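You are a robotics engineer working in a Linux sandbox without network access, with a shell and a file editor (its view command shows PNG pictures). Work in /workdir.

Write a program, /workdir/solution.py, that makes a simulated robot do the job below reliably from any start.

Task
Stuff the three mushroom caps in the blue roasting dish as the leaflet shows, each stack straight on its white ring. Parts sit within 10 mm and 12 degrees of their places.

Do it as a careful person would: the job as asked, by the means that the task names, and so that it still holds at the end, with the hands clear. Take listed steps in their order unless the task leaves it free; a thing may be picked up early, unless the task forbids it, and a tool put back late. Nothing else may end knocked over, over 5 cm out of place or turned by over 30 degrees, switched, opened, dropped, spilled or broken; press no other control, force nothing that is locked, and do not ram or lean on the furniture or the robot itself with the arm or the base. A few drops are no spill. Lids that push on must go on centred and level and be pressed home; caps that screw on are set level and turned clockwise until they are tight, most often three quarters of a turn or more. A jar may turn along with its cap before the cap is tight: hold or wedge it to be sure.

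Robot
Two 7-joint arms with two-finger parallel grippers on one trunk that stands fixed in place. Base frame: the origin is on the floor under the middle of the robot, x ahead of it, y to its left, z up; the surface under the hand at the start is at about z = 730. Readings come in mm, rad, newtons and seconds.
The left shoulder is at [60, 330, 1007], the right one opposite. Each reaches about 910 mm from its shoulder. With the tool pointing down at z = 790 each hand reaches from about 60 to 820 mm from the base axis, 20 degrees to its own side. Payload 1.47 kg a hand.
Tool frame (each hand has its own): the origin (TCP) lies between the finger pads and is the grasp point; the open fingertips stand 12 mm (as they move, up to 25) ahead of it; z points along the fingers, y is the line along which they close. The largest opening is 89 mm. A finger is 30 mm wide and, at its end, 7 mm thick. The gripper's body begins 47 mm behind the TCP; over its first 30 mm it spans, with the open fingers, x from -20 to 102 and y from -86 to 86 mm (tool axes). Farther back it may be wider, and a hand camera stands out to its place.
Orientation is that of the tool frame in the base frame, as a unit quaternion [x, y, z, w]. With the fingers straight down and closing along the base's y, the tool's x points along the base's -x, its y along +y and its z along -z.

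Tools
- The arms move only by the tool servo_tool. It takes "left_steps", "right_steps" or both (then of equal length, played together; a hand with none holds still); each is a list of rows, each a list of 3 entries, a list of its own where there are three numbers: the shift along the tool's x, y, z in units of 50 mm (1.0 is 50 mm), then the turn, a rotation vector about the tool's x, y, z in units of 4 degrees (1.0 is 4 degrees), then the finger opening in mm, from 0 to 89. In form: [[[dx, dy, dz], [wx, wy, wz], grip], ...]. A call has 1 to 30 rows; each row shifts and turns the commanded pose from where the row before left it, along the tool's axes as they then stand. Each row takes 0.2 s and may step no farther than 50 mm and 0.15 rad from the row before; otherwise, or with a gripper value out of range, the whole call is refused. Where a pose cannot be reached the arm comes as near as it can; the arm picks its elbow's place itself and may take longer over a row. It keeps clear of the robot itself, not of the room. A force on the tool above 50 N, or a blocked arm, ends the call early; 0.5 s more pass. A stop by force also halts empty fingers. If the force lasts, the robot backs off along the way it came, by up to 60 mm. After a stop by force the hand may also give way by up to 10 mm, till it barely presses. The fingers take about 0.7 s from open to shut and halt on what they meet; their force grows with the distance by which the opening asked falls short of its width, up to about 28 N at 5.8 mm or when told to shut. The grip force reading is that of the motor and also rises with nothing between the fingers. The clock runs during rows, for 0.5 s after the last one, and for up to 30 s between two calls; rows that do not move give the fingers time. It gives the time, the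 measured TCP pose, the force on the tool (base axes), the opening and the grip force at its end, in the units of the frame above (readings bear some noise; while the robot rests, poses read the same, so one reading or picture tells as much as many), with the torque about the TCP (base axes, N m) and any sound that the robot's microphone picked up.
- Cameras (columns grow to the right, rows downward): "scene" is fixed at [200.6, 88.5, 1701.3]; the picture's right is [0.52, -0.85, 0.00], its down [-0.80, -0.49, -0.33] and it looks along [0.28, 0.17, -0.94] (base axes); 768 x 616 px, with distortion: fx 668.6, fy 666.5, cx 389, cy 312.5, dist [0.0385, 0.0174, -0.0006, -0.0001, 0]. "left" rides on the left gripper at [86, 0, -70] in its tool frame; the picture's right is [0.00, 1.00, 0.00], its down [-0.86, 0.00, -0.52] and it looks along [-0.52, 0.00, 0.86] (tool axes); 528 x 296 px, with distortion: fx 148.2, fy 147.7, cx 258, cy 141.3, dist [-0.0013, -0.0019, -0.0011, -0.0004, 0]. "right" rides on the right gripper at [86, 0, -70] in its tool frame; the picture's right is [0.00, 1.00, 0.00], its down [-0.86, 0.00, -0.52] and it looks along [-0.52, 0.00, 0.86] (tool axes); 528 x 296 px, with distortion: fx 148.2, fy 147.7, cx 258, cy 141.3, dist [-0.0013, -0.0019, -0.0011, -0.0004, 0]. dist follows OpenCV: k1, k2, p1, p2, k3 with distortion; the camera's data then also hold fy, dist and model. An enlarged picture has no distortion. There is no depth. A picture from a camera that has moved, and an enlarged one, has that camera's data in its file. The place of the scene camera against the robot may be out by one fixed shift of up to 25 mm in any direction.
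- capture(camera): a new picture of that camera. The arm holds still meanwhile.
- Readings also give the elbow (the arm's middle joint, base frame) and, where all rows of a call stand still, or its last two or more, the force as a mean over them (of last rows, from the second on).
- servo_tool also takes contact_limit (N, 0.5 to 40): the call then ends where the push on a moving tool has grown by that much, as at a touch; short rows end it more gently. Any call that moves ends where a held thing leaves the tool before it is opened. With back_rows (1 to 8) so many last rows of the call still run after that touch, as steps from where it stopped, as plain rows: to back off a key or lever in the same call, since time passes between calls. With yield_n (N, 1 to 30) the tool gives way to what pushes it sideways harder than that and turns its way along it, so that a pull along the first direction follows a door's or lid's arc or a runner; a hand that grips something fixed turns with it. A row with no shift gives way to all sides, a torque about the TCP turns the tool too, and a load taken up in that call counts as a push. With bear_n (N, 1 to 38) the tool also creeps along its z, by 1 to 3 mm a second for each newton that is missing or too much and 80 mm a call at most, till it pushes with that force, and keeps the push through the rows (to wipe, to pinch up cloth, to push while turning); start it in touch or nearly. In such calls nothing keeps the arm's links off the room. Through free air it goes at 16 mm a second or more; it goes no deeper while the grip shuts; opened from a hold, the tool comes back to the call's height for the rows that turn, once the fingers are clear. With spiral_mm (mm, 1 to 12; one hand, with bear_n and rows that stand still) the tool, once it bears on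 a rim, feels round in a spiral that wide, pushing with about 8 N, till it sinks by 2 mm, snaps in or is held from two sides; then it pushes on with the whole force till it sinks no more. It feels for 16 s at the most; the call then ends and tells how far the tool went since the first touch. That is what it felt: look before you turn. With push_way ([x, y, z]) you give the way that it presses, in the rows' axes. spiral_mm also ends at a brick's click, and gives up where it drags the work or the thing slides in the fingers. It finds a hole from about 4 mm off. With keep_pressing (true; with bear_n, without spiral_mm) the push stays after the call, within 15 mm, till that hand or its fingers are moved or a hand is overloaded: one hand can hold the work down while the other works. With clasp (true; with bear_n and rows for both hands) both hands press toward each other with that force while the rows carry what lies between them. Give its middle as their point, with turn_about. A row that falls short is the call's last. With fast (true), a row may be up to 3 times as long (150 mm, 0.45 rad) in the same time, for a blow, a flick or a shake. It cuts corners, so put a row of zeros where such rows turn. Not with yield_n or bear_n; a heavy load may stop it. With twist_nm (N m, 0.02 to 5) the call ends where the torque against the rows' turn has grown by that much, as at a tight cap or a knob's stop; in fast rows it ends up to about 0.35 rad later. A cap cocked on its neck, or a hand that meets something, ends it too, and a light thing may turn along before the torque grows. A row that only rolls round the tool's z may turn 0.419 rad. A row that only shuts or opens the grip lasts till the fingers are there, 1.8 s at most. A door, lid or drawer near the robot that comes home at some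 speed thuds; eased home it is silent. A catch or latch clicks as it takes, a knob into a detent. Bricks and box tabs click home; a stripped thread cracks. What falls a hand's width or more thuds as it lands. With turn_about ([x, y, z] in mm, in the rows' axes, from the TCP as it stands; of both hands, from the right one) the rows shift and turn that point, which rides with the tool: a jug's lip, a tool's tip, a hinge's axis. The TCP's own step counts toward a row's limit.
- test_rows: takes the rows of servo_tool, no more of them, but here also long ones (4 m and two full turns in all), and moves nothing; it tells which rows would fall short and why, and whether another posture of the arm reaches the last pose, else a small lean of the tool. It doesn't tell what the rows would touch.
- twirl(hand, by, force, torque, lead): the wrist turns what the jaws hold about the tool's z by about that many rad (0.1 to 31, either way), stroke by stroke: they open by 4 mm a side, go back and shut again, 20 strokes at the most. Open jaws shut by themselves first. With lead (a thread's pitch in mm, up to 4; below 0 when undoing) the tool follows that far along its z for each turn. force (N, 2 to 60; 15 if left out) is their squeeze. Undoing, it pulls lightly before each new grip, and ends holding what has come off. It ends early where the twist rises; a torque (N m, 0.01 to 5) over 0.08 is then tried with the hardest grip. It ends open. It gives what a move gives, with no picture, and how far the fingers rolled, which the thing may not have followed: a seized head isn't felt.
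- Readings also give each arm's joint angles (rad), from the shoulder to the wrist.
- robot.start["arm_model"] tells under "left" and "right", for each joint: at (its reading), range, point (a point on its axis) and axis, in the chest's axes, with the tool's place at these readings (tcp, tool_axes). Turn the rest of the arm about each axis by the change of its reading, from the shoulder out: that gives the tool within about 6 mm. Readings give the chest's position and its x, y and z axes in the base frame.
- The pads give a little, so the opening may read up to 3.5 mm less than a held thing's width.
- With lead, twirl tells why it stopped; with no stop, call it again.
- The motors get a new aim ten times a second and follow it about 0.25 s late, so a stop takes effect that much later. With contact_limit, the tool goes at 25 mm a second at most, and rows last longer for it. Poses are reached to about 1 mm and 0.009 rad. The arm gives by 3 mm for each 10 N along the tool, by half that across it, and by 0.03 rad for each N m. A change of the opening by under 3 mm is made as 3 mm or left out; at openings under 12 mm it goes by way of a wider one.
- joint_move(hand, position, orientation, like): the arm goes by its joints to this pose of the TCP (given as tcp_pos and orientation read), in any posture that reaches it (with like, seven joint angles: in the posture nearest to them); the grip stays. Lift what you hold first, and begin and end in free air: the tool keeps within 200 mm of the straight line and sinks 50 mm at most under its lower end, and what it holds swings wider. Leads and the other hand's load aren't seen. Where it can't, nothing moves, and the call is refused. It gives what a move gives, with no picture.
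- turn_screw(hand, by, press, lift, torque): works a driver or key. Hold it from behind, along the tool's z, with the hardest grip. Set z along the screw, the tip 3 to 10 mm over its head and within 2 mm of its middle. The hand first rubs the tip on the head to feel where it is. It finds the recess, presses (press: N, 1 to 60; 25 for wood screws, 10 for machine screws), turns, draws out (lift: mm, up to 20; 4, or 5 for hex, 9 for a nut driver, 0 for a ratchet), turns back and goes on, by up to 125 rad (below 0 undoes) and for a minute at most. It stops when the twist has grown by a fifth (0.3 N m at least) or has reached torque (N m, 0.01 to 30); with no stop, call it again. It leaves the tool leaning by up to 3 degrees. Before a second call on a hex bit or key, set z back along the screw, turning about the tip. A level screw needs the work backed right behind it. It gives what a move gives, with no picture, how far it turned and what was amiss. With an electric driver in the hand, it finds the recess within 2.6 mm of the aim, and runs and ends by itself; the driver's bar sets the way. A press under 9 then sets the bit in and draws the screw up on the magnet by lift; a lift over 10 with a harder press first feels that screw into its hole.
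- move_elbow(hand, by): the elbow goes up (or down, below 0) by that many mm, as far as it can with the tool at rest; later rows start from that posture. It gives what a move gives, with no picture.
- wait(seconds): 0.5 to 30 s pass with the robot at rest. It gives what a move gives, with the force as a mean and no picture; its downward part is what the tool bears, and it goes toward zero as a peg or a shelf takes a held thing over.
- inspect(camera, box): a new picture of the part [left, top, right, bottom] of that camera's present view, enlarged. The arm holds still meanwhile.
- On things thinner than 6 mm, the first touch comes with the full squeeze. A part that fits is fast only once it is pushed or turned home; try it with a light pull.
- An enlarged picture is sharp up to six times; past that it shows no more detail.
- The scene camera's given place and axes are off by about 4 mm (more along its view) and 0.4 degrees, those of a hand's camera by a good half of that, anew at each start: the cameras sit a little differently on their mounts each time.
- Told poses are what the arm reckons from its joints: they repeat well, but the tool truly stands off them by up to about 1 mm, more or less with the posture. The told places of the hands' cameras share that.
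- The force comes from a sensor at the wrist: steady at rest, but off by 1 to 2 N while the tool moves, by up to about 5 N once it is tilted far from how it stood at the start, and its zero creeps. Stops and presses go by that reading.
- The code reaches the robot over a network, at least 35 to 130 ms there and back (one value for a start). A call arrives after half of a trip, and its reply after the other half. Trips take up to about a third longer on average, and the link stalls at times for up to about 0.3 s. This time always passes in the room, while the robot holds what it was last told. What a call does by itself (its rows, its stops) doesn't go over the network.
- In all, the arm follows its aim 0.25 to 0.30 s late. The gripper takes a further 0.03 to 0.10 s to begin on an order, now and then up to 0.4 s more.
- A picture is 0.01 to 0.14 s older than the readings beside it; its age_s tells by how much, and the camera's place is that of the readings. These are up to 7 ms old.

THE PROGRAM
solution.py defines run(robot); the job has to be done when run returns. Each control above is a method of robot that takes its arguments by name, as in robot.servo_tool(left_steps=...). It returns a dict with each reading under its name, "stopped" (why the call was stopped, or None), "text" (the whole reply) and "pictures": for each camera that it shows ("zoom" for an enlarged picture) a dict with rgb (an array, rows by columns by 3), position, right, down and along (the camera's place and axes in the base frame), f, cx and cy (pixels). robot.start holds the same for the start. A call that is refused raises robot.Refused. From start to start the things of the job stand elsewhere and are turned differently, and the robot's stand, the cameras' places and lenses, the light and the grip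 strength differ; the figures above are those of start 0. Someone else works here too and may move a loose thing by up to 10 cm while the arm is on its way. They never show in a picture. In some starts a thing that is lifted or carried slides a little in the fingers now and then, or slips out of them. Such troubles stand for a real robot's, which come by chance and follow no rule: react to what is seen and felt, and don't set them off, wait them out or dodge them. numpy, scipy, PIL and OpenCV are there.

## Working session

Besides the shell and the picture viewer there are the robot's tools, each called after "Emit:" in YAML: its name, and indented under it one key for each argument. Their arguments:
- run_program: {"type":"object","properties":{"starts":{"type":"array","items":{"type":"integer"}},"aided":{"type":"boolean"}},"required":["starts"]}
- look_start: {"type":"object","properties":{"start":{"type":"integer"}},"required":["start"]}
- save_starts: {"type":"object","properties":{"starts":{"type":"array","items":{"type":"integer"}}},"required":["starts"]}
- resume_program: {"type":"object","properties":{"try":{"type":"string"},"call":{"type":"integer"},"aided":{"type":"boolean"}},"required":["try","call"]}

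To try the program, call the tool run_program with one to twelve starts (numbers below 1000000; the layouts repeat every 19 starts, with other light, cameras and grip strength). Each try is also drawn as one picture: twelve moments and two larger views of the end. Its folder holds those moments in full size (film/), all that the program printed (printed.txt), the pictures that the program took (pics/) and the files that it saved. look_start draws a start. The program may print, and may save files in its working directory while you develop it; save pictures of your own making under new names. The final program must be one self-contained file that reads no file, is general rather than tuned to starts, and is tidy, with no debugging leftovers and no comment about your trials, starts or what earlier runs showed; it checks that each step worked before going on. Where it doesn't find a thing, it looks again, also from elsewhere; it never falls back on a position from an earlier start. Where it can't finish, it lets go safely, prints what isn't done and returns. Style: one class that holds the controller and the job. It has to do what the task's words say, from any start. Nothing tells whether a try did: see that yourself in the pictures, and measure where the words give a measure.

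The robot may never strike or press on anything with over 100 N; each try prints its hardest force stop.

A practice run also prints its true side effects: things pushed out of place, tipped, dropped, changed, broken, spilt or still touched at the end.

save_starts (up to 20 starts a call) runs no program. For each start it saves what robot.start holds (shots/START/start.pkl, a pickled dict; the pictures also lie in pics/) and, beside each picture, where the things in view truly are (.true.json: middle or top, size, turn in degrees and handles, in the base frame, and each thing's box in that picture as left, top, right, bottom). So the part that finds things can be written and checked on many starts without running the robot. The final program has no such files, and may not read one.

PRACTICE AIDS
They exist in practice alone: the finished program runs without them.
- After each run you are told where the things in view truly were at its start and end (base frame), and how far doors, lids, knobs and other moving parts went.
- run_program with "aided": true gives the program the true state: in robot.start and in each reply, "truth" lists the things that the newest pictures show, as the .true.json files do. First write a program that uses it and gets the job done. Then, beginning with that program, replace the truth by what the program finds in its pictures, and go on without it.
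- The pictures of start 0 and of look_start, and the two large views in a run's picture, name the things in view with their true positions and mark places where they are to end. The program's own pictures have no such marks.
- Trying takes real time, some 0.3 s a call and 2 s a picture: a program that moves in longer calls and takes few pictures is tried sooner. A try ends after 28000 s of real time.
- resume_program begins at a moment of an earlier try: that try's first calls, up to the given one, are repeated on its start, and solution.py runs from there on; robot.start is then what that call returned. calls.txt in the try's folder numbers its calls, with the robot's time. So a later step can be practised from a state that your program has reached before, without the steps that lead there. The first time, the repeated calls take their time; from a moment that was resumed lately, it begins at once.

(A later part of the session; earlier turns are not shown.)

```bash
cd /workdir; wc dev/main.py; sed -n 1,330p dev/main.py
```

```text
 1000  6202 54312 dev/main.py
"""Stuffs three mushroom caps: a cap, a patty, a tomato slice and a cheese round on each white ring.

Lengths are in mm, in the base frame. A pose is a pair of the TCP's position and the tool's axes.
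"""
from contextlib import suppress
from itertools import permutations, product
from types import SimpleNamespace as Record

import cv2
import numpy as np
from scipy.spatial import KDTree
from scipy.spatial.transform import Rotation

TABLE = 730.0
UP = np.array([0.0, 0.0, 1.0])
DOWN = np.diag([-1.0, 1.0, -1.0])
SIDES = {"left": 1.0, "right": -1.0}
SHOULDER = np.array([60.0, 330.0, 1007.0])
PARKING = np.array([250.0, 570.0, 1020.0])
PARKED_JOINTS = [-0.9, -0.3, 0.0, 1.5, 0.0, 1.2, -2.5]
WIDE_OPEN = 89
HOVER = 42.0
HOPELESS = 100.0
FELT = 0.35
MOST_SURVEYS = 12
YAWS = np.radians(np.arange(0, 360, 10))
DISH = Record(length=335.0, width=125.0, floor=TABLE + 5, rim=TABLE + 22, spacing=105.0)
MAP = Record(origin=np.array([50.0, -850.0]), cell=2.0, shape=(550, 850))
LAYERS = ("cap", "patty", "tomato", "cheese")

# rounding and circles give the edges that a picture shows, weights and own how they are scored,
# and sure the least score of a true match. base is the part's foot over the dish's floor in a stack.
# The fingertips end bite below the part's middle. openings: to come down, to hold, to let go.
PARTS = {
    "ring": Record(radius=38.0, height=4.0, rounding=0.0, circles=[(38.0, 2.0), (29.0, -2.0)],
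                   weights=(1.0, 0.0, 1.0), own=0.0, sure=0.42, base=0.0),
    "cap": Record(radius=48.0, height=31.0, rounding=0.0, circles=[(38.8, 9.5)],
                  weights=(1.0, 1.0, 1.0), own=0.3, sure=0.48, base=0.0, bite=-3.5, openings=(34, 9, 26)),
    "patty": Record(radius=28.0, height=19.0, rounding=5.0, circles=[],
                    weights=(0.7, 1.0, 0.7), own=0.3, sure=0.42, base=14.0, bite=4.0, openings=(70, 55, 61)),
    "tomato": Record(radius=25.0, height=13.2, rounding=1.0, circles=[],
                     weights=(0.3, 1.0, 0.5), own=0.5, sure=0.65, base=32.4, bite=4.0, openings=(64, 48, 58)),
    "cheese": Record(radius=19.9, height=16.0, rounding=2.0, circles=[],
                     weights=(0.7, 0.5, 1.5), own=0.3, sure=0.52, base=45.0, bite=5.0, openings=(53, 37, 48)),
}


def unit(vectors):
    return vectors / np.maximum(np.linalg.norm(vectors, axis=-1, keepdims=True), 1e-9)


def apart(first, second):
    """Distance as seen from above."""
    return np.linalg.norm((first - second)[..., :2], axis=-1)


def angle(first, second):
    return np.degrees(np.arccos(np.clip(first @ second, -1, 1)))


def soft(value, width):
    return 0.5 + 0.5 * np.tanh(value / width)


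def turn(vector):
    return Rotation.from_rotvec(vector).as_matrix()


def swing(source, target):
    """Rotation vector of the shortest turn from one direction to another."""
    return unit(np.cross(source, target)) * np.radians(angle(source, target))


def tip_reach(opening):
    """How far the fingertips stand ahead of the TCP."""
    return np.sqrt(54.0 ** 2 - (opening / 2 - 9) ** 2) - 28.7


def circle(centre, normal, radius, count=24):
    steps = np.arange(count) * 2 * np.pi / count
    return centre + radius * np.c_[np.cos(steps), np.sin(steps), np.zeros(count)] @ turn(swing(UP, normal)).T


def rims(part):
    """Points round the foot and the top of a part."""
    shape = PARTS[part.kind]
    return np.concatenate([circle(part.centre + end * shape.height / 2 * part.normal, part.normal, shape.radius)
                           for end in (-1, 1)])


class MushroomStuffer:
    def __init__(self, robot):
        self.robot = robot
        self.readings = dict(robot.start)
        self.opening = dict.fromkeys(SIDES, WIDE_OPEN)
        self.mounts = {hand: self.told_mount(hand) for hand in SIDES}
        self.mount_errors = {hand: np.zeros(3) for hand in SIDES}
        self.hand = None
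        self.held = None
        self.dish = None
        self.seats = [Record(centre=None, stack=[], astray=None, known=False) for _ in range(3)]
        self.loose = []
        self.empty_places = []
        self.tall = np.zeros((3, *MAP.shape), np.float32)
        self.surveys = 0
        self.level = 0

    # ------------------------------------------------------------------ moving

    def call(self, control, **arguments):
        reply = getattr(self.robot, control)(**arguments)
        self.readings.update(reply)
        return reply

    def pose(self, hand):
        return (np.array(self.readings[f"{hand}_tcp_pos"], float),
                Rotation.from_quat(self.readings[f"{hand}_orientation"]).as_matrix())

    @staticmethod
    def heading(hand, axes):
        """The tool's yaw, unwrapped to the range that the wrist turns through, and its lean."""
        lean = swing(-UP, axes[:, 2])
        upright = turn(-lean) @ axes @ DOWN
        lowest = np.radians(-55)
        mirrored = SIDES[hand] * np.arctan2(upright[1, 0], upright[0, 0])
        return SIDES[hand] * ((mirrored - lowest) % (2 * np.pi) + lowest), lean

    def path(self, hand, corners, step, bend=0.13):
        """Poses from the hand's own through the corners, with a short halt at each."""
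        poses, (position, axes) = [], self.pose(hand)
        for goal, goal_axes in corners:
            (yaw, lean), (goal_yaw, goal_lean) = self.heading(hand, axes), self.heading(hand, goal_axes)
            count = max(np.linalg.norm(goal - position) / step,
                        (abs(goal_yaw - yaw) + np.linalg.norm(goal_lean - lean)) / bend)
            if count > 0.02:
                poses += poses[-1:]
                for share in np.linspace(0, 1, int(np.ceil(count)) + 1)[1:]:
                    poses.append((position + share * (goal - position),
                                  turn(lean + share * (goal_lean - lean))
                                  @ turn(UP * (yaw + share * (goal_yaw - yaw))) @ DOWN))
                position, axes = goal, goal_axes
        return poses

    def rows(self, hand, poses):
        rows, (position, axes) = [], self.pose(hand)
        for goal, goal_axes in poses:
            twist = Rotation.from_matrix(axes.T @ goal_axes).as_rotvec(degrees=True)
            rows.append([((goal - position) @ axes / 50).tolist(), (twist / 4).tolist(), self.opening[hand]])
            position, axes = goal, goal_axes
        return rows

    def move(self, hand, corners, step=40.0, **options):
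        """Goes through the corners and tells whether the hand got to the last."""
        rows = self.rows(hand, self.path(hand, corners, step))
        for first in range(0, len(rows), 30):
            if self.call("servo_tool", **{f"{hand}_steps": rows[first:first + 30]}, **options)["stopped"]:
                return False
        position, axes = self.pose(hand)
        goal, goal_axes = corners[-1]
        return np.linalg.norm(position - goal) < 10 and np.abs(axes - goal_axes).max() < 0.06

    def reachable(self, hand, corners):
        rows = self.rows(hand, self.path(hand, corners, step=400.0, bend=1.0))
        return not rows or "would fall short" not in self.robot.test_rows(**{f"{hand}_steps": rows})["text"]

    def set_jaws(self, hand, opening):
        self.opening[hand] = opening
        self.call("servo_tool", **{f"{hand}_steps": [[[0, 0, 0], [0, 0, 0], opening]]})

    def travel(self, hand, goal, then=()):
        """Goes to the goal by the lowest way that clears everything, if the poses after it are in reach too."""
        start, maps = self.pose(hand), self.height_maps()
        points = self.hand_points(self.opening[hand])
        if self.held:
            points = np.r_[points, rims(self.held)]
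        ways = []
        for height in np.arange(min(start[0][2], goal[0][2]), max(start[0][2], goal[0][2], TABLE + 250) + 1, 10.0):
            corners = [(np.r_[p[:2], max(p[2], height)], axes) for p, axes in (start, goal)] + [goal]
            positions, axes = (np.array(a) for a in zip(goal, *self.path(hand, corners, step=15.0)))
            rising = (apart(positions, start[0]) < 1) & (abs(axes - start[1]).max((1, 2)) < 0.01)
            crowding = self.crowding(maps, points, positions, axes) * ~rising
            if crowding.max() < HOPELESS:
                ways.append((crowding.max() + crowding.sum() / 5 + height / 150, height, corners))
        for _, _, corners in sorted(ways)[:2]:
            if self.reachable(hand, corners + list(then)):
                return self.move(hand, corners, step=22.0 if self.held else 45.0)
        return False

    def park(self, hand):
        """Draws the hand in and to its side, and sets the elbow upright there."""
        position, axes = self.pose(hand)
        goal, goal_axes = PARKING * [1, SIDES[hand], 1], turn(UP * SIDES[hand] * np.pi / 2) @ DOWN
        if np.linalg.norm(position - goal) < 15:
            return
        upright, height = turn(UP * self.heading(hand, axes)[0]) @ DOWN, max(position[2], TABLE + 240)
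        drawn_in = np.r_[np.clip(position[0], 330.0, 400.0), SIDES[hand] * max(SIDES[hand] * position[1], 0.0), height]
        if not self.travel(hand, (drawn_in, upright)):
            self.move(hand, [(np.r_[position[:2], height], axes)], step=20.0)
            self.move(hand, [(drawn_in, upright)], step=20.0, contact_limit=10.0)
        self.opening[hand] = WIDE_OPEN
        self.move(hand, [(goal, goal_axes)], step=48.0)
        joints = np.array(self.readings[f"{hand}_joint angles"])
        if abs(joints - PARKED_JOINTS).max() > 0.6 and self.pose(hand)[0][2] > TABLE + 260:
            with suppress(self.robot.Refused):
                self.call("joint_move", hand=hand, position=goal.tolist(), like=PARKED_JOINTS,
                          orientation=Rotation.from_matrix(goal_axes).as_quat().tolist())

    def use(self, hand):
        """One hand works at a time; the other waits at the side."""
        if self.hand not in (None, hand):
            self.park(self.hand)
        self.hand = hand

    # ---------------------------------------------------------------- pictures

    def told_mount(self, hand):
        """The hand camera with its place and axes in the tool frame."""
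        position, axes = self.pose(hand)
        mount = self.make_view(self.robot.start["pictures"][hand])
        mount.position, mount.axes = (mount.position - position) @ axes, mount.axes @ axes
        return mount

    @staticmethod
    def project(view, points):
        local = (np.asarray(points) - view.position) @ view.axes.T
        depth = np.maximum(local[..., 2], 1.0)
        x, y = local[..., 0] / depth, local[..., 1] / depth
        spread = np.minimum(x * x + y * y, 5.0)
        gain = 1 + view.dist[0] * spread + view.dist[1] * spread ** 2
        return np.stack([view.cx + view.fx * x * gain, view.cy + view.fy * y * gain], -1)

    def sample(self, view, image, points):
        return cv2.remap(image, self.project(view, points).astype(np.float32), None, cv2.INTER_LINEAR)

    @staticmethod
    def make_view(picture):
        """A picture with its camera, its tones (light, rose, warm) and a mask of what isn't covered."""
        red, green, blue = np.log(picture["rgb"].astype(np.float32) + 10).transpose(2, 0, 1)
        return Record(position=np.array(picture["position"], float), rgb=picture["rgb"],
                      axes=np.array([picture[key] for key in ("right", "down", "along")], float),
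                      fx=picture["f"], fy=picture.get("fy", picture["f"]), cx=picture["cx"], cy=picture["cy"],
                      dist=picture.get("dist", (0.0, 0.0)), clear=np.ones(red.shape, np.float32),
                      tone=np.dstack([(red + green + blue) / 3, red + blue - 2 * green, red - blue]))

    def cover(self, view, points):
        """Masks what lies behind these points of the tool frame."""
        pixels = self.project(view, view.pose[0] + np.array(points) @ view.pose[1].T)
        cv2.fillConvexPoly(view.clear, cv2.convexHull(pixels.astype(np.int32)), 0)

    def hand_view(self, hand, picture, pose, opening):
        view = self.make_view(picture)
        view.pose, view.opening = pose, opening
        view.position = view.position + pose[1] @ self.mount_errors[hand]
        gap, tip = opening / 2, tip_reach(opening)
        self.cover(view, list(product((-20, 32), (-62, 62), (-46, -56))))
        pad = [(gap - 1, tip + 1), (gap + 9, tip + 1), (gap - 1, tip - 50), (gap + 19, tip - 32)]
        link = [(gap - 3, tip - 50), (gap + 22, tip - 34), (85, -50), (20, -50)]
        for side, profile in product((-1, 1), (pad, link)):
            self.cover(view, [(x, side * y, z) for x in (-17, 17) for y, z in profile])
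        return view

    def snap(self, hand, point=None, radius=0.0):
        """A view from the hand: the whole picture, or enlarged round a point."""
        if point is None:
            picture = self.call("capture", camera=hand)["pictures"][hand]
        else:
            mount, (position, axes) = self.mounts[hand], self.pose(hand)
            local = (point - position) @ axes
            size = np.array(mount.rgb.shape[1::-1])
            depth = max((local - mount.position) @ mount.axes[2], 50.0)
            middle = np.clip(self.project(mount, local), 10, size - 10)
            half = mount.fx * radius / depth * size / size[1]
            box = np.r_[np.maximum(middle - half, 0), np.minimum(middle + half, size)]
            picture = self.call("inspect", camera=hand, box=box.astype(int).tolist())["pictures"]["zoom"]
        return self.hand_view(hand, picture, self.pose(hand), self.readings[f"{hand}_grip_width"])

    def mount_error(self, view):
        """How far the camera sits off the view's place (tool axes), from the edges of the open fingers."""
        gap, tip = view.opening / 2 + 0.75, tip_reach(view.opening)
        edges = [((15, gap + 2.5, tip), (15, gap + 6, tip), (0.5, 0, 0.5)),
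                 ((10, gap, tip - 0.8), (-11, gap, tip - 0.8), (0, -1, 0)),
                 ((15, gap + 7, tip - 3), (15, gap + 7, tip - 15), (0, 1, 0)),
                 ((-15, gap, tip - 5), (-15, gap, tip - 20), (0, -1, 0))]
        points = np.concatenate([np.linspace(first, last, 8) for first, last, _ in edges])
        outward = np.repeat([out for _, _, out in edges], 8, axis=0)
        position, axes = view.pose
        points, outward = (np.r_[one, one * [1, -1, 1]] @ axes.T for one in (points, outward))
        cube = np.array(list(product(np.linspace(-1, 1, 13), repeat=3)))
        error = np.zeros(3)
        for span, width in ((9.0, 1.5), (3.0, 0.6), (1.0, 0.4)):
            light = cv2.GaussianBlur(view.rgb.mean(2).astype(np.float32), (0, 0), max(0.7, width * view.fx / 160))
            guesses = error + span * cube
            seen = position + points - (guesses @ axes.T)[:, None]
            inner, outer, beyond = (self.sample(view, light, seen + k * outward) for k in (-width, width, 3.0))
            error = guesses[((outer - inner) / (beyond + 30)).clip(-1, 1).mean(1).argmax()]
        return error

    def stereo(self, first, second):
        """Points in space from two views taken side by side."""
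        if (second.position - first.position) @ first.axes[0] < 0:
            first, second = second, first
        baseline = np.linalg.norm(second.position - first.position)
        right = unit(second.position - first.position)
        down = unit(np.cross(first.axes[2], right))
        rows, columns = np.mgrid[-140:110, -330:270]
        rays = (columns[..., None] * right + rows[..., None] * down) / first.fx + np.cross(right, down)
        images, clear = [], []
        for view in (first, second):
            far = view.position + 1000 * rays
            images.append(self.sample(view, view.rgb, far))
            clear.append(self.sample(view, cv2.erode(view.clear, np.ones((5, 5)), borderValue=0), far) > 0.99)
        matcher = cv2.StereoSGBM_create(0, 64, 5, P1=400, P2=2400, disp12MaxDiff=1, uniquenessRatio=12,
                                        speckleWindowSize=40, speckleRange=1)
        shift = matcher.compute(*images) / 16.0
        grey = cv2.GaussianBlur(images[0].mean(2), (0, 0), 1.0)
        texture = cv2.blur(np.abs(cv2.Sobel(grey, -1, 1, 0)) / 8, (5, 5))
        partner = np.take_along_axis(clear[1], (columns + 330 - shift).astype(int).clip(0, 599), 1)
        good = (shift > 5) & (texture > 1.5) & clear[0] & partner
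        points = first.position + rays[good] * (first.fx * baseline / shift[good])[:, None]
        return points[np.linalg.norm(points - first.position, axis=1) > 170]

    # ---------------------------------------------------------- finding things

    @staticmethod
    def likeness(kind, tone):
        """How well a tone matches the colour of a kind of thing, from 0 to 1."""
        light, rose, warm = tone[..., 0], tone[..., 1], tone[..., 2]
        if kind in ("patty", "tomato"):
            return soft(rose - 0.27, 0.1) * soft(warm - 0.2, 0.1)
        if kind == "dish":
```

```bash
cd /workdir; sed -n 330,680p dev/main.py
```

```text
        if kind == "dish":
            return soft(-0.3 - warm, 0.1) * soft(0.35 - rose, 0.1)
        neutral = soft((0.28 if kind == "cap" else 0.17) - warm, 0.08) * soft(warm + 0.28, 0.08)
        return neutral * soft(0.13 - rose, 0.06) * soft(light - 4.45, 0.25)

    @staticmethod
    def make_grid(lowest, highest, step):
        x, y = np.meshgrid(*[np.arange(a, b, step) for a, b in zip(lowest, highest)], indexing="ij")
        return np.dstack([x, y, np.full_like(x, DISH.rim)])

    def top_view(self, view, grid):
        """The view's tones on a level grid, where it sees the grid, and how well."""
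        sight = view.position - grid
        clear = (self.sample(view, view.clear, grid) > 0.99).astype(np.float32)
        return self.sample(view, view.tone, grid), clear, (300 * sight[..., 2] / (sight ** 2).sum(-1)) ** 2

    def find_dish(self, views, lowest, highest, step):
        """The blue rectangle of the dish's size: its centre, its long axis and the way to its front."""
        grid = self.make_grid(lowest, highest, step)
        total = weight = 1e-6
        for view in views:
            tone, clear, worth = self.top_view(view, grid)
            total, weight = total + self.likeness("dish", tone) * clear * worth, weight + clear * worth
        blue = (total / np.maximum(weight, 1e-3)).astype(np.float32)
        half = int(200 / step)
        x, y = step * np.mgrid[-half:half + 1, -half:half + 1]
        best = Record(score=0.3, centre=None)
        for yaw in np.radians(np.arange(0, 180, 2)):
            beyond = np.maximum(abs(x * np.cos(yaw) + y * np.sin(yaw)) - DISH.length / 2,
                                abs(y * np.cos(yaw) - x * np.sin(yaw)) - DISH.width / 2)
            bands = [(beyond > low) & (beyond <= high) for low, high in ((-100, 0), (-14, 0), (0, 14))]
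            kernel = sum(gain * band / band.sum() for gain, band in zip((0.2, 0.8, -1.0), bands))
            score = cv2.filter2D(blue, -1, kernel, borderType=cv2.BORDER_CONSTANT)
            if score.max() > best.score:
                best = Record(score=score.max(), centre=grid[np.unravel_index(score.argmax(), score.shape)],
                              along=np.array([np.cos(yaw), np.sin(yaw), 0.0]),
                              front=np.array([-np.sin(yaw), np.cos(yaw), 0.0]))
        return None if best.centre is None else best

    def disc_scores(self, tone, clear, step):
        """For each grid point, how much it looks like the middle of a red, a white or a hollow round."""
        x, y = step * np.mgrid[-24:25, -24:25]
        radii = np.hypot(x, y)

        def mean(image, inner, outer, sector=True):
            kernel = ((radii >= inner) & (radii <= outer) & sector).astype(np.float32)
            kernel /= kernel.sum()
            seen, total = (cv2.filter2D(a, -1, kernel, borderType=cv2.BORDER_CONSTANT) for a in (clear, image * clear))
            return np.where(seen > 0.6, total / np.maximum(seen, 0.6), np.nan)

        red, white, pale = (self.likeness(kind, tone) for kind in ("patty", "cheese", "cap"))
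        around = [mean(white, 26, 34, sector) for sector in (x > abs(y), -x > abs(y), y > abs(x), -y > abs(x))]
        lip = mean(tone[..., 0], 24, 33) - mean(tone[..., 0], 40, 46)
        return np.array([
            np.minimum(mean(red, 0, 20) + 0.25, mean(red, 18, 26) + 0.1).clip(0, 1) - mean(red, 33, 41),
            np.minimum(mean(white, 0, 10), mean(white, 10, 18)) - (np.mean(around, 0) + np.max(around, 0)) / 2,
            np.minimum(mean(pale, 0, 18), mean(pale, 18, 35)) * np.tanh(2 * lip) - mean(pale, 41, 46) / 2,
            mean((tone[..., 1] + tone[..., 2]) / 2, 0, 22)])

    def spot_parts(self, views):
        """Rough places of all that looks like a part, the likeliest first."""
        step = 2.0
        grid = self.make_grid(self.dish.centre[:2] - [460, 480], self.dish.centre[:2] + [280, 480], step)
        total = weight = 0.0
        for view in views:
            tone, clear, worth = self.top_view(view, grid)
            scores = self.disc_scores(tone, clear, step)
            total, weight = total + np.nan_to_num(scores) * worth, weight + np.isfinite(scores) * worth
        *scores, redness = (total / np.maximum(weight, 0.1)).astype(np.float32)
        found = []
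        for colour, score in zip(("red", "cheese", "cap"), scores):
            for i, j in np.argwhere((score == cv2.dilate(score, np.ones((31, 31)))) & (score > 0.2)):
                kind = colour if colour != "red" else "tomato" if redness[i, j] > 0.66 else "patty"
                remote = max(0.0, apart(grid[i, j], self.dish.centre) - 420) / 300
                found.append(Record(kind=kind, centre=grid[i, j] - UP * PARTS[kind].height / 3, normal=UP,
                                    score=score[i, j] - remote, shunned=[], misses=0))
        return sorted(found, key=lambda part: -part.score)

    @staticmethod
    def outline(kind, view, centres, normals, count=40):
        """Points on the edges of a round part as the view sees them, and the way outward."""
        shape = PARTS[kind]
        centre, normal = centres[:, None], normals[:, None]
        steps = np.arange(count)[:, None] * 2 * np.pi / count

        def around(axis):
            first = unit(np.cross(axis, view.axes[1] + 0.3 * view.axes[2]))
            return np.cos(steps) * first + np.sin(steps) * np.cross(axis, first)

        points, outward = [], []
        if shape.rounding:
            sight = centre - view.position
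            lean = np.minimum(shape.radius / np.linalg.norm(sight, axis=-1, keepdims=True), 1.0)
            out = around(unit(sight)) * np.sqrt(1 - lean ** 2) - unit(sight) * lean
            rise = (out * normal).sum(-1, keepdims=True)
            points.append(centre + (shape.radius - shape.rounding) * unit(out - rise * normal)
                          + (shape.height / 2 - shape.rounding) * np.sign(rise) * normal + shape.rounding * out)
            outward.append(out)
        for radius, height in shape.circles:
            outward.append(around(normal))
            points.append(centre + radius * outward[-1] + height * normal)
        return np.concatenate(points, 1), np.concatenate(outward, 1)

    def edge_image(self, kind, view, centre, gap):
        depth = max((centre - view.position) @ view.axes[2], 50.0)
        layers = np.dstack([view.tone, self.likeness(kind, view.tone)]).astype(np.float32)
        return cv2.GaussianBlur(layers, (0, 0), max(0.7 * gap * view.fx / depth, 0.7))

    def edge_scores(self, kind, view, image, centres, normals, gap):
        """How sharply the view changes across each outline point, and whether that point is in sight."""
        points, outward = self.outline(kind, view, centres, normals)
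        inner, outer = points - gap * outward, points + gap * outward
        change = self.sample(view, image, inner) - self.sample(view, image, outer)
        strength = np.linalg.norm(change[..., :3] * PARTS[kind].weights, axis=-1)
        clear = np.minimum(self.sample(view, view.clear, inner), self.sample(view, view.clear, outer))
        return strength / (strength + 0.25) + PARTS[kind].own * change[..., 3], clear

    def fit(self, kind, views, centre, normal=UP, spread=(6, 6, 6, 0.25, 0.25), prior=None):
        """The pose near a guess whose outline best matches the views, by narrowing random search."""
        random = np.random.default_rng(0)
        states = np.r_[centre, normal[:2] / normal[2]] + random.normal(size=(1500, 5)) * spread
        for gap, rounds in ((3.0, 3), (1.5, 3), (0.7, 4)):
            pairs = [(view, self.edge_image(kind, view, centre, gap)) for view in views]
            for _ in range(rounds):
                centres, normals = states[:, :3], unit(np.c_[states[:, 3:], np.ones(len(states))])
                scored = [self.edge_scores(kind, *pair, centres, normals, gap) for pair in pairs]
                score, clear = (np.concatenate(values, 1) for values in zip(*scored))
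                merit = (score * clear + 0.3 * (1 - clear)).mean(1) - (prior(centres, normals) if prior else 0)
                order = np.argsort(-merit)
                elite, best = states[order[:30]], order[0]
                scatter = 0.6 * np.cov(elite.T) + np.diag(np.minimum(spread, [gap / 6] * 3 + [gap / 100] * 2) ** 2)
                noise = random.multivariate_normal(np.zeros(5), scatter, 300)
                states = np.r_[elite[:8], elite[random.integers(0, 15, 300)] + noise]
        quality = (score[best] * clear[best]).sum() / max(clear[best].sum(), 0.4 * clear[best].size)
        return Record(kind=kind, centre=centres[best], normal=normals[best], quality=quality, merit=merit[best],
                      sure=quality > PARTS[kind].sure)

    def settle_tilt(self, found, views):
        """Tries the part lying level and leaning each way, as outlines alone leave look-alike tilts."""
        level = self.fit(found.kind, views, found.centre, spread=(2, 2, 2, 0, 0))
        leaning = [self.fit(found.kind, views, found.centre, unit(lean), (2, 2, 2, 0.12, 0.12))
                   for lean in circle(UP, UP, 0.45, 5)]
        best = max(leaning + [found], key=lambda one: one.merit)
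        return best if best.merit > level.merit + 0.06 else level

    # ---------------------------------------------------------------- planning

    @staticmethod
    def cells(points):
        return np.clip(np.round((points[..., :2] - MAP.origin) / MAP.cell), 0, np.array(MAP.shape) - 1).astype(int)

    def map_tall_things(self, clouds):
        """Notes the height of what stands well over the food; stray points and the parked arms are left out."""
        solids = []
        for points in clouds:
            points = points[(points[:, 2] > TABLE + 75) & (points[:, 0] > PARKING[0] + 150)]
            voxels, counts = np.unique(points // 12, axis=0, return_counts=True)
            solids.append(12 * voxels[counts >= 5] + 6)
        solid = np.concatenate(solids)
        solid = solid[KDTree(solid).query_ball_point(solid, 30, return_length=True) >= 8]
        offsets = solid - self.dish.centre
        solid = solid[(abs(offsets @ self.dish.along) > DISH.length / 2 + 20)
                      | (offsets @ self.dish.front < -DISH.width / 2 - 10)]
        tall = np.zeros(MAP.shape, np.float32)
        np.maximum.at(tall, tuple(self.cells(solid).T), solid[:, 2] + 6)
        self.tall = [cv2.morphologyEx(cv2.dilate(tall, cv2.getStructuringElement(cv2.MORPH_ELLIPSE, (size, size))),
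                                      cv2.MORPH_CLOSE, np.ones((1, 75))) for size in (15, 31, 51)]

    def height_maps(self, leave_out=()):
        """Heights of all known things with ever wider margins, each map with the cost of dipping into it."""
        parts = [part for part in self.loose + [part for seat in self.seats for part in seat.stack]
                 if not any(part is other for other in leave_out)]
        shapes = [(rims(part), -1) for part in parts]
        if self.dish:
            corners = [self.dish.centre + (a * DISH.length * self.dish.along + b * DISH.width * self.dish.front) / 2
                       for a, b in product((-1, 1), repeat=2)]
            shapes.append((np.array(corners), 1))
        shapes.sort(key=lambda shape: shape[0][:, 2].max())
        maps = []
        for margin in (1.0, 5.0, 12.0):
            heights = np.full(MAP.shape, TABLE + 0.5, np.float32)
            for points, filled in shapes:
                hull, top = cv2.convexHull(self.cells(points)[:, ::-1].astype(np.int32)), points[:, 2].max() + margin - 1
                if filled < 0:
                    cv2.fillConvexPoly(heights, hull, top)
                cv2.polylines(heights, [hull], True, top, int(2 * margin / MAP.cell))
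            maps.append(heights)
        near, close, wide = self.tall
        return [(np.maximum(maps[0], near + 5), HOPELESS), (close + 15, 8.0), (maps[1], 4.0),
                (np.maximum(maps[2], wide + 25), 1.0)]

    @staticmethod
    def hand_points(opening):
        """Points on the fingers, the gripper's body, the camera and the wrist, in the tool frame."""
        gap, tip = opening / 2, tip_reach(opening)
        profile = [(gap, tip), (gap + 7, tip), (gap + 11, tip - 18), (gap + 20, tip - 32), (gap + 40, -47)]
        points = [(x, side * y, z) for x in (-15, -5, 5, 15) for side in (-1, 1) for y, z in profile]
        points += product((-20, 6, 32), np.linspace(-86, 86, 9), (-47,))
        points += product((55, 80, 102), (-20, 0, 20), (-55, -90))
        return np.concatenate([points] + [circle(UP * z, UP, 50, 12) for z in (-100, -160, -220)])

    def crowding(self, maps, points, positions, axes):
        """For each pose, the cost of how near these points of the tool come to things."""
        points = positions[:, None] + points @ axes.transpose(0, 2, 1)
        i, j = np.moveaxis(self.cells(points), -1, 0)
        return sum(cost * (points[..., 2] < heights[i, j]).any(1) for heights, cost in maps)

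    def strain(self, hand, positions, axes):
        """For each pose, the cost of how near it takes the arm to its limits."""
        side, pointing = SIDES[hand], axes[:, :, 2]
        flange = positions - 247 * pointing - SHOULDER * [1, side, 1]
        along = (flange * pointing).sum(1)
        stretch = np.hypot(along, np.linalg.norm(np.cross(flange, pointing), axis=1) - 76)
        yaws = np.array([self.heading(hand, one)[0] for one in axes])
        twist = abs(np.degrees(side * (yaws - np.arctan2(flange[:, 1], flange[:, 0]))) - 165)
        cost = np.maximum(stretch - 600, 0) / 15 + np.maximum(250 - stretch, 0) / 30 + np.maximum(twist - 110, 0) / 20
        cost += np.maximum(-side * positions[:, 1] - 40, 0) / 40
        return cost + HOPELESS * ((stretch > 640) | (twist > 150) | (side * yaws < -0.7) | (side * yaws > 5.1))

    def effort(self, hand, axes):
        """A small cost for each orientation by how far the hand has to turn, and for a change of hands."""
        now = self.heading(hand, self.pose(hand)[1])[0]
        return np.array([abs(self.heading(hand, one)[0] - now) for one in axes]) / 6 + 0.7 * (hand != self.hand)

    def look_plans(self, point):
        """Ways to see a point from three sides, as (cost, hand, poses), the best first."""
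        maps, points, plans = self.height_maps(), self.hand_points(WIDE_OPEN), []
        upright = turn(YAWS[::2, None] * UP) @ DOWN
        for hand, (back, pitch, extra) in product(SIDES, ((66, 0, 0.0), (30, 0, 1.0), (0, 0, 2.0), (-25, 25, 4.0))):
            axes = upright @ turn([0, np.radians(pitch), 0])
            spots = [point + upright @ [back, aside, -158] - axes @ self.mounts[hand].position for aside in (-90, 90, 0)]
            costs = np.max([self.strain(hand, p, axes) + self.crowding(maps, points, p, axes) for p in spots], 0)
            for k, cost in enumerate(costs + extra + self.effort(hand, axes)):
                plans.append((cost, hand, [(p[k], axes[k]) for p in spots]))
        return sorted((plan for plan in plans if plan[0] < HOPELESS), key=lambda plan: plan[0])

    @staticmethod
    def holds(kind):
        """Ways to hold a part, each as the part in the tool frame: a cap by its rim, the rest across."""
        shape = PARTS[kind]
        tip = tip_reach(shape.openings[1])
        if kind == "cap":
            return [Record(kind=kind, centre=np.array([0, aside, tip - shape.bite]), normal=-UP, cost=0.0)
                    for aside in (-43.5, 43.5)]
        holds = []
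        for pitch in np.radians([0, 10, -10, 20, -20, 30, 40]):
            aside = -np.clip(25 * pitch, -7, 7)
            past = (shape.bite - (15 - abs(aside)) * abs(np.sin(pitch))) / np.cos(pitch)
            holds.append(Record(kind=kind, centre=np.array([aside, 0, tip - past]), cost=8 * abs(pitch),
                                normal=np.array([np.sin(pitch), 0, -np.cos(pitch)])))
        return holds

    @staticmethod
    def hold_poses(hold, centre, normal, yaws=YAWS):
        """The tool's poses, one for each yaw, that put the held part at this centre with this normal."""
        axes = turn(swing(UP, normal)) @ turn(yaws[:, None] * UP) @ DOWN @ turn(swing(hold.normal, -UP))
        return centre - axes @ hold.centre, axes

    def pick_plans(self, part):
        """For each hand and hold, the best way to take a part."""
        maps, points, plans = self.height_maps([part]), self.hand_points(PARTS[part.kind].openings[0]), []
        for hand, hold in product(SIDES, self.holds(part.kind)):
            positions, axes = self.hold_poses(hold, part.centre, part.normal)
            costs = np.max([self.strain(hand, p, axes) + self.crowding(maps, points, p, axes)
                            for p in (positions, positions + HOVER * part.normal)], 0)
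            costs += hold.cost + self.effort(hand, axes)
            if angle(part.normal, UP) > 7:
                costs += 40 * abs(axes[:, 2, 1])
            for line in part.shunned:
                costs += 12 * (axes[:, :, 1] @ line) ** 4
            k = costs.argmin()
            plans.append(Record(cost=costs[k], hand=hand, hold=hold, pose=(positions[k], axes[k])))
        return plans

    @staticmethod
    def place_of(kind, seat):
        """Where the middle of a part belongs: a patty in the cap's hollow, the rest over ring and stack alike."""
        below = seat.stack[-1].centre if seat.stack else seat.centre
        middle = below if kind == "patty" else (below + seat.centre) / 2
        return np.r_[middle[:2], DISH.floor + PARTS[kind].base + PARTS[kind].height / 2]

    def place_plan(self, hand, hold, seat, maps, yaws=YAWS, shift=0.0):
        """The best way to set a held part on a seat's stack, and the pose before the dish to start it from."""
        points = self.hand_points(PARTS[hold.kind].openings[2])
        positions, axes = self.hold_poses(hold, self.place_of(hold.kind, seat) + shift + UP, UP, yaws)
        if hold.kind != "cap":
            fingertips = positions[0, 2] + (points @ axes[0, 2]).min()
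            positions = positions + UP * max(0.0, DISH.floor + PARTS["cap"].height - 2 - fingertips)
        lift = UP * (HOVER + 5 if hold.kind == "cap" else 20.0)
        staging = positions + lift + 110 * self.dish.front
        camera = staging + axes @ self.mounts[hand].position
        costs = np.max([self.strain(hand, p, axes) + self.crowding(maps, points, p, axes)
                        for p in (positions, positions + lift, staging)], 0) + apart(camera, seat.centre) / 80
        k = costs.argmin()
        return Record(cost=costs[k], yaw=yaws[k], pose=(positions[k], axes[k]),
                      above=(positions[k] + lift, axes[k]), staging=(staging[k], axes[k]))

    def transfer_plans(self, parts, seats):
        """For each part and seat, the ways to bring the one to the other, the best first."""
        picks = [self.pick_plans(part) for part in parts]
        table = {}
        for j, seat in enumerate(seats):
            maps = self.height_maps(seat.stack)
            places = [self.place_plan(pick.hand, pick.hold, seat, maps).cost for pick in picks[0]]
            for i, plans in enumerate(picks):
                table[i, j] = sorted(((pick.cost + cost, pick) for pick, cost in zip(plans, places)),
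                                     key=lambda plan: plan[0])
        return table

    def choose(self, parts, seats):
        """The easiest move of the best way to share these parts among these seats."""
        table = self.transfer_plans(parts, seats)
        sharings = [list(enumerate(order)) for order in permutations(range(len(seats)), len(parts))]
        pairs = min(sharings, key=lambda sharing: sum(table[pair][0][0] for pair in sharing))
        i, j = min(pairs, key=lambda pair: table[pair][0][0] + 3 * parts[pair[0]].misses)
        return parts[i], seats[j]

    # ----------------------------------------------------------------- looking

    def look(self, point, radius):
        """Close views of a point from up to three sides."""
        for _, hand, poses in self.look_plans(point)[:6]:
            self.use(hand)
            if self.opening[hand] != WIDE_OPEN:
                self.set_jaws(hand, WIDE_OPEN)
            poses[:2] = sorted(poses[:2], key=lambda pose: apart(pose[0], self.pose(hand)[0]))
            if self.travel(hand, poses[0], then=poses[1:]):
                views = [self.snap(hand, point, radius + 32)]
                return views + [self.snap(hand, point, radius + 32) for pose in (poses[2], poses[1])
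                                if self.travel(hand, pose)]
        return []

    def measure(self, kind, views, guess, spread):
        """The pose of a thing of this kind that the views show near the guess, or None."""
        if len(views) < 2:
            return None
        found = self.fit(kind, views, guess, spread=spread)
        if not found.sure or apart(found.centre, guess) > 9:
            found = max(found, self.fit(kind, views, found.centre, spread=spread), key=lambda one: one.quality)
        return found if found.sure and np.linalg.norm(found.centre - guess) < 55 else None

    def locate(self, kind, guess):
        """Looks for a loose part near the guess, and once more if it is at the edge of the pictures."""
        for _ in range(2):
            views = self.look(guess, PARTS[kind].radius)
            found = self.measure(kind, views, guess, (7, 7, 6, 0.25, 0.25))
            if found is None:
                return None
            if apart(found.centre, guess) < 18:
                break
            guess = found.centre
```

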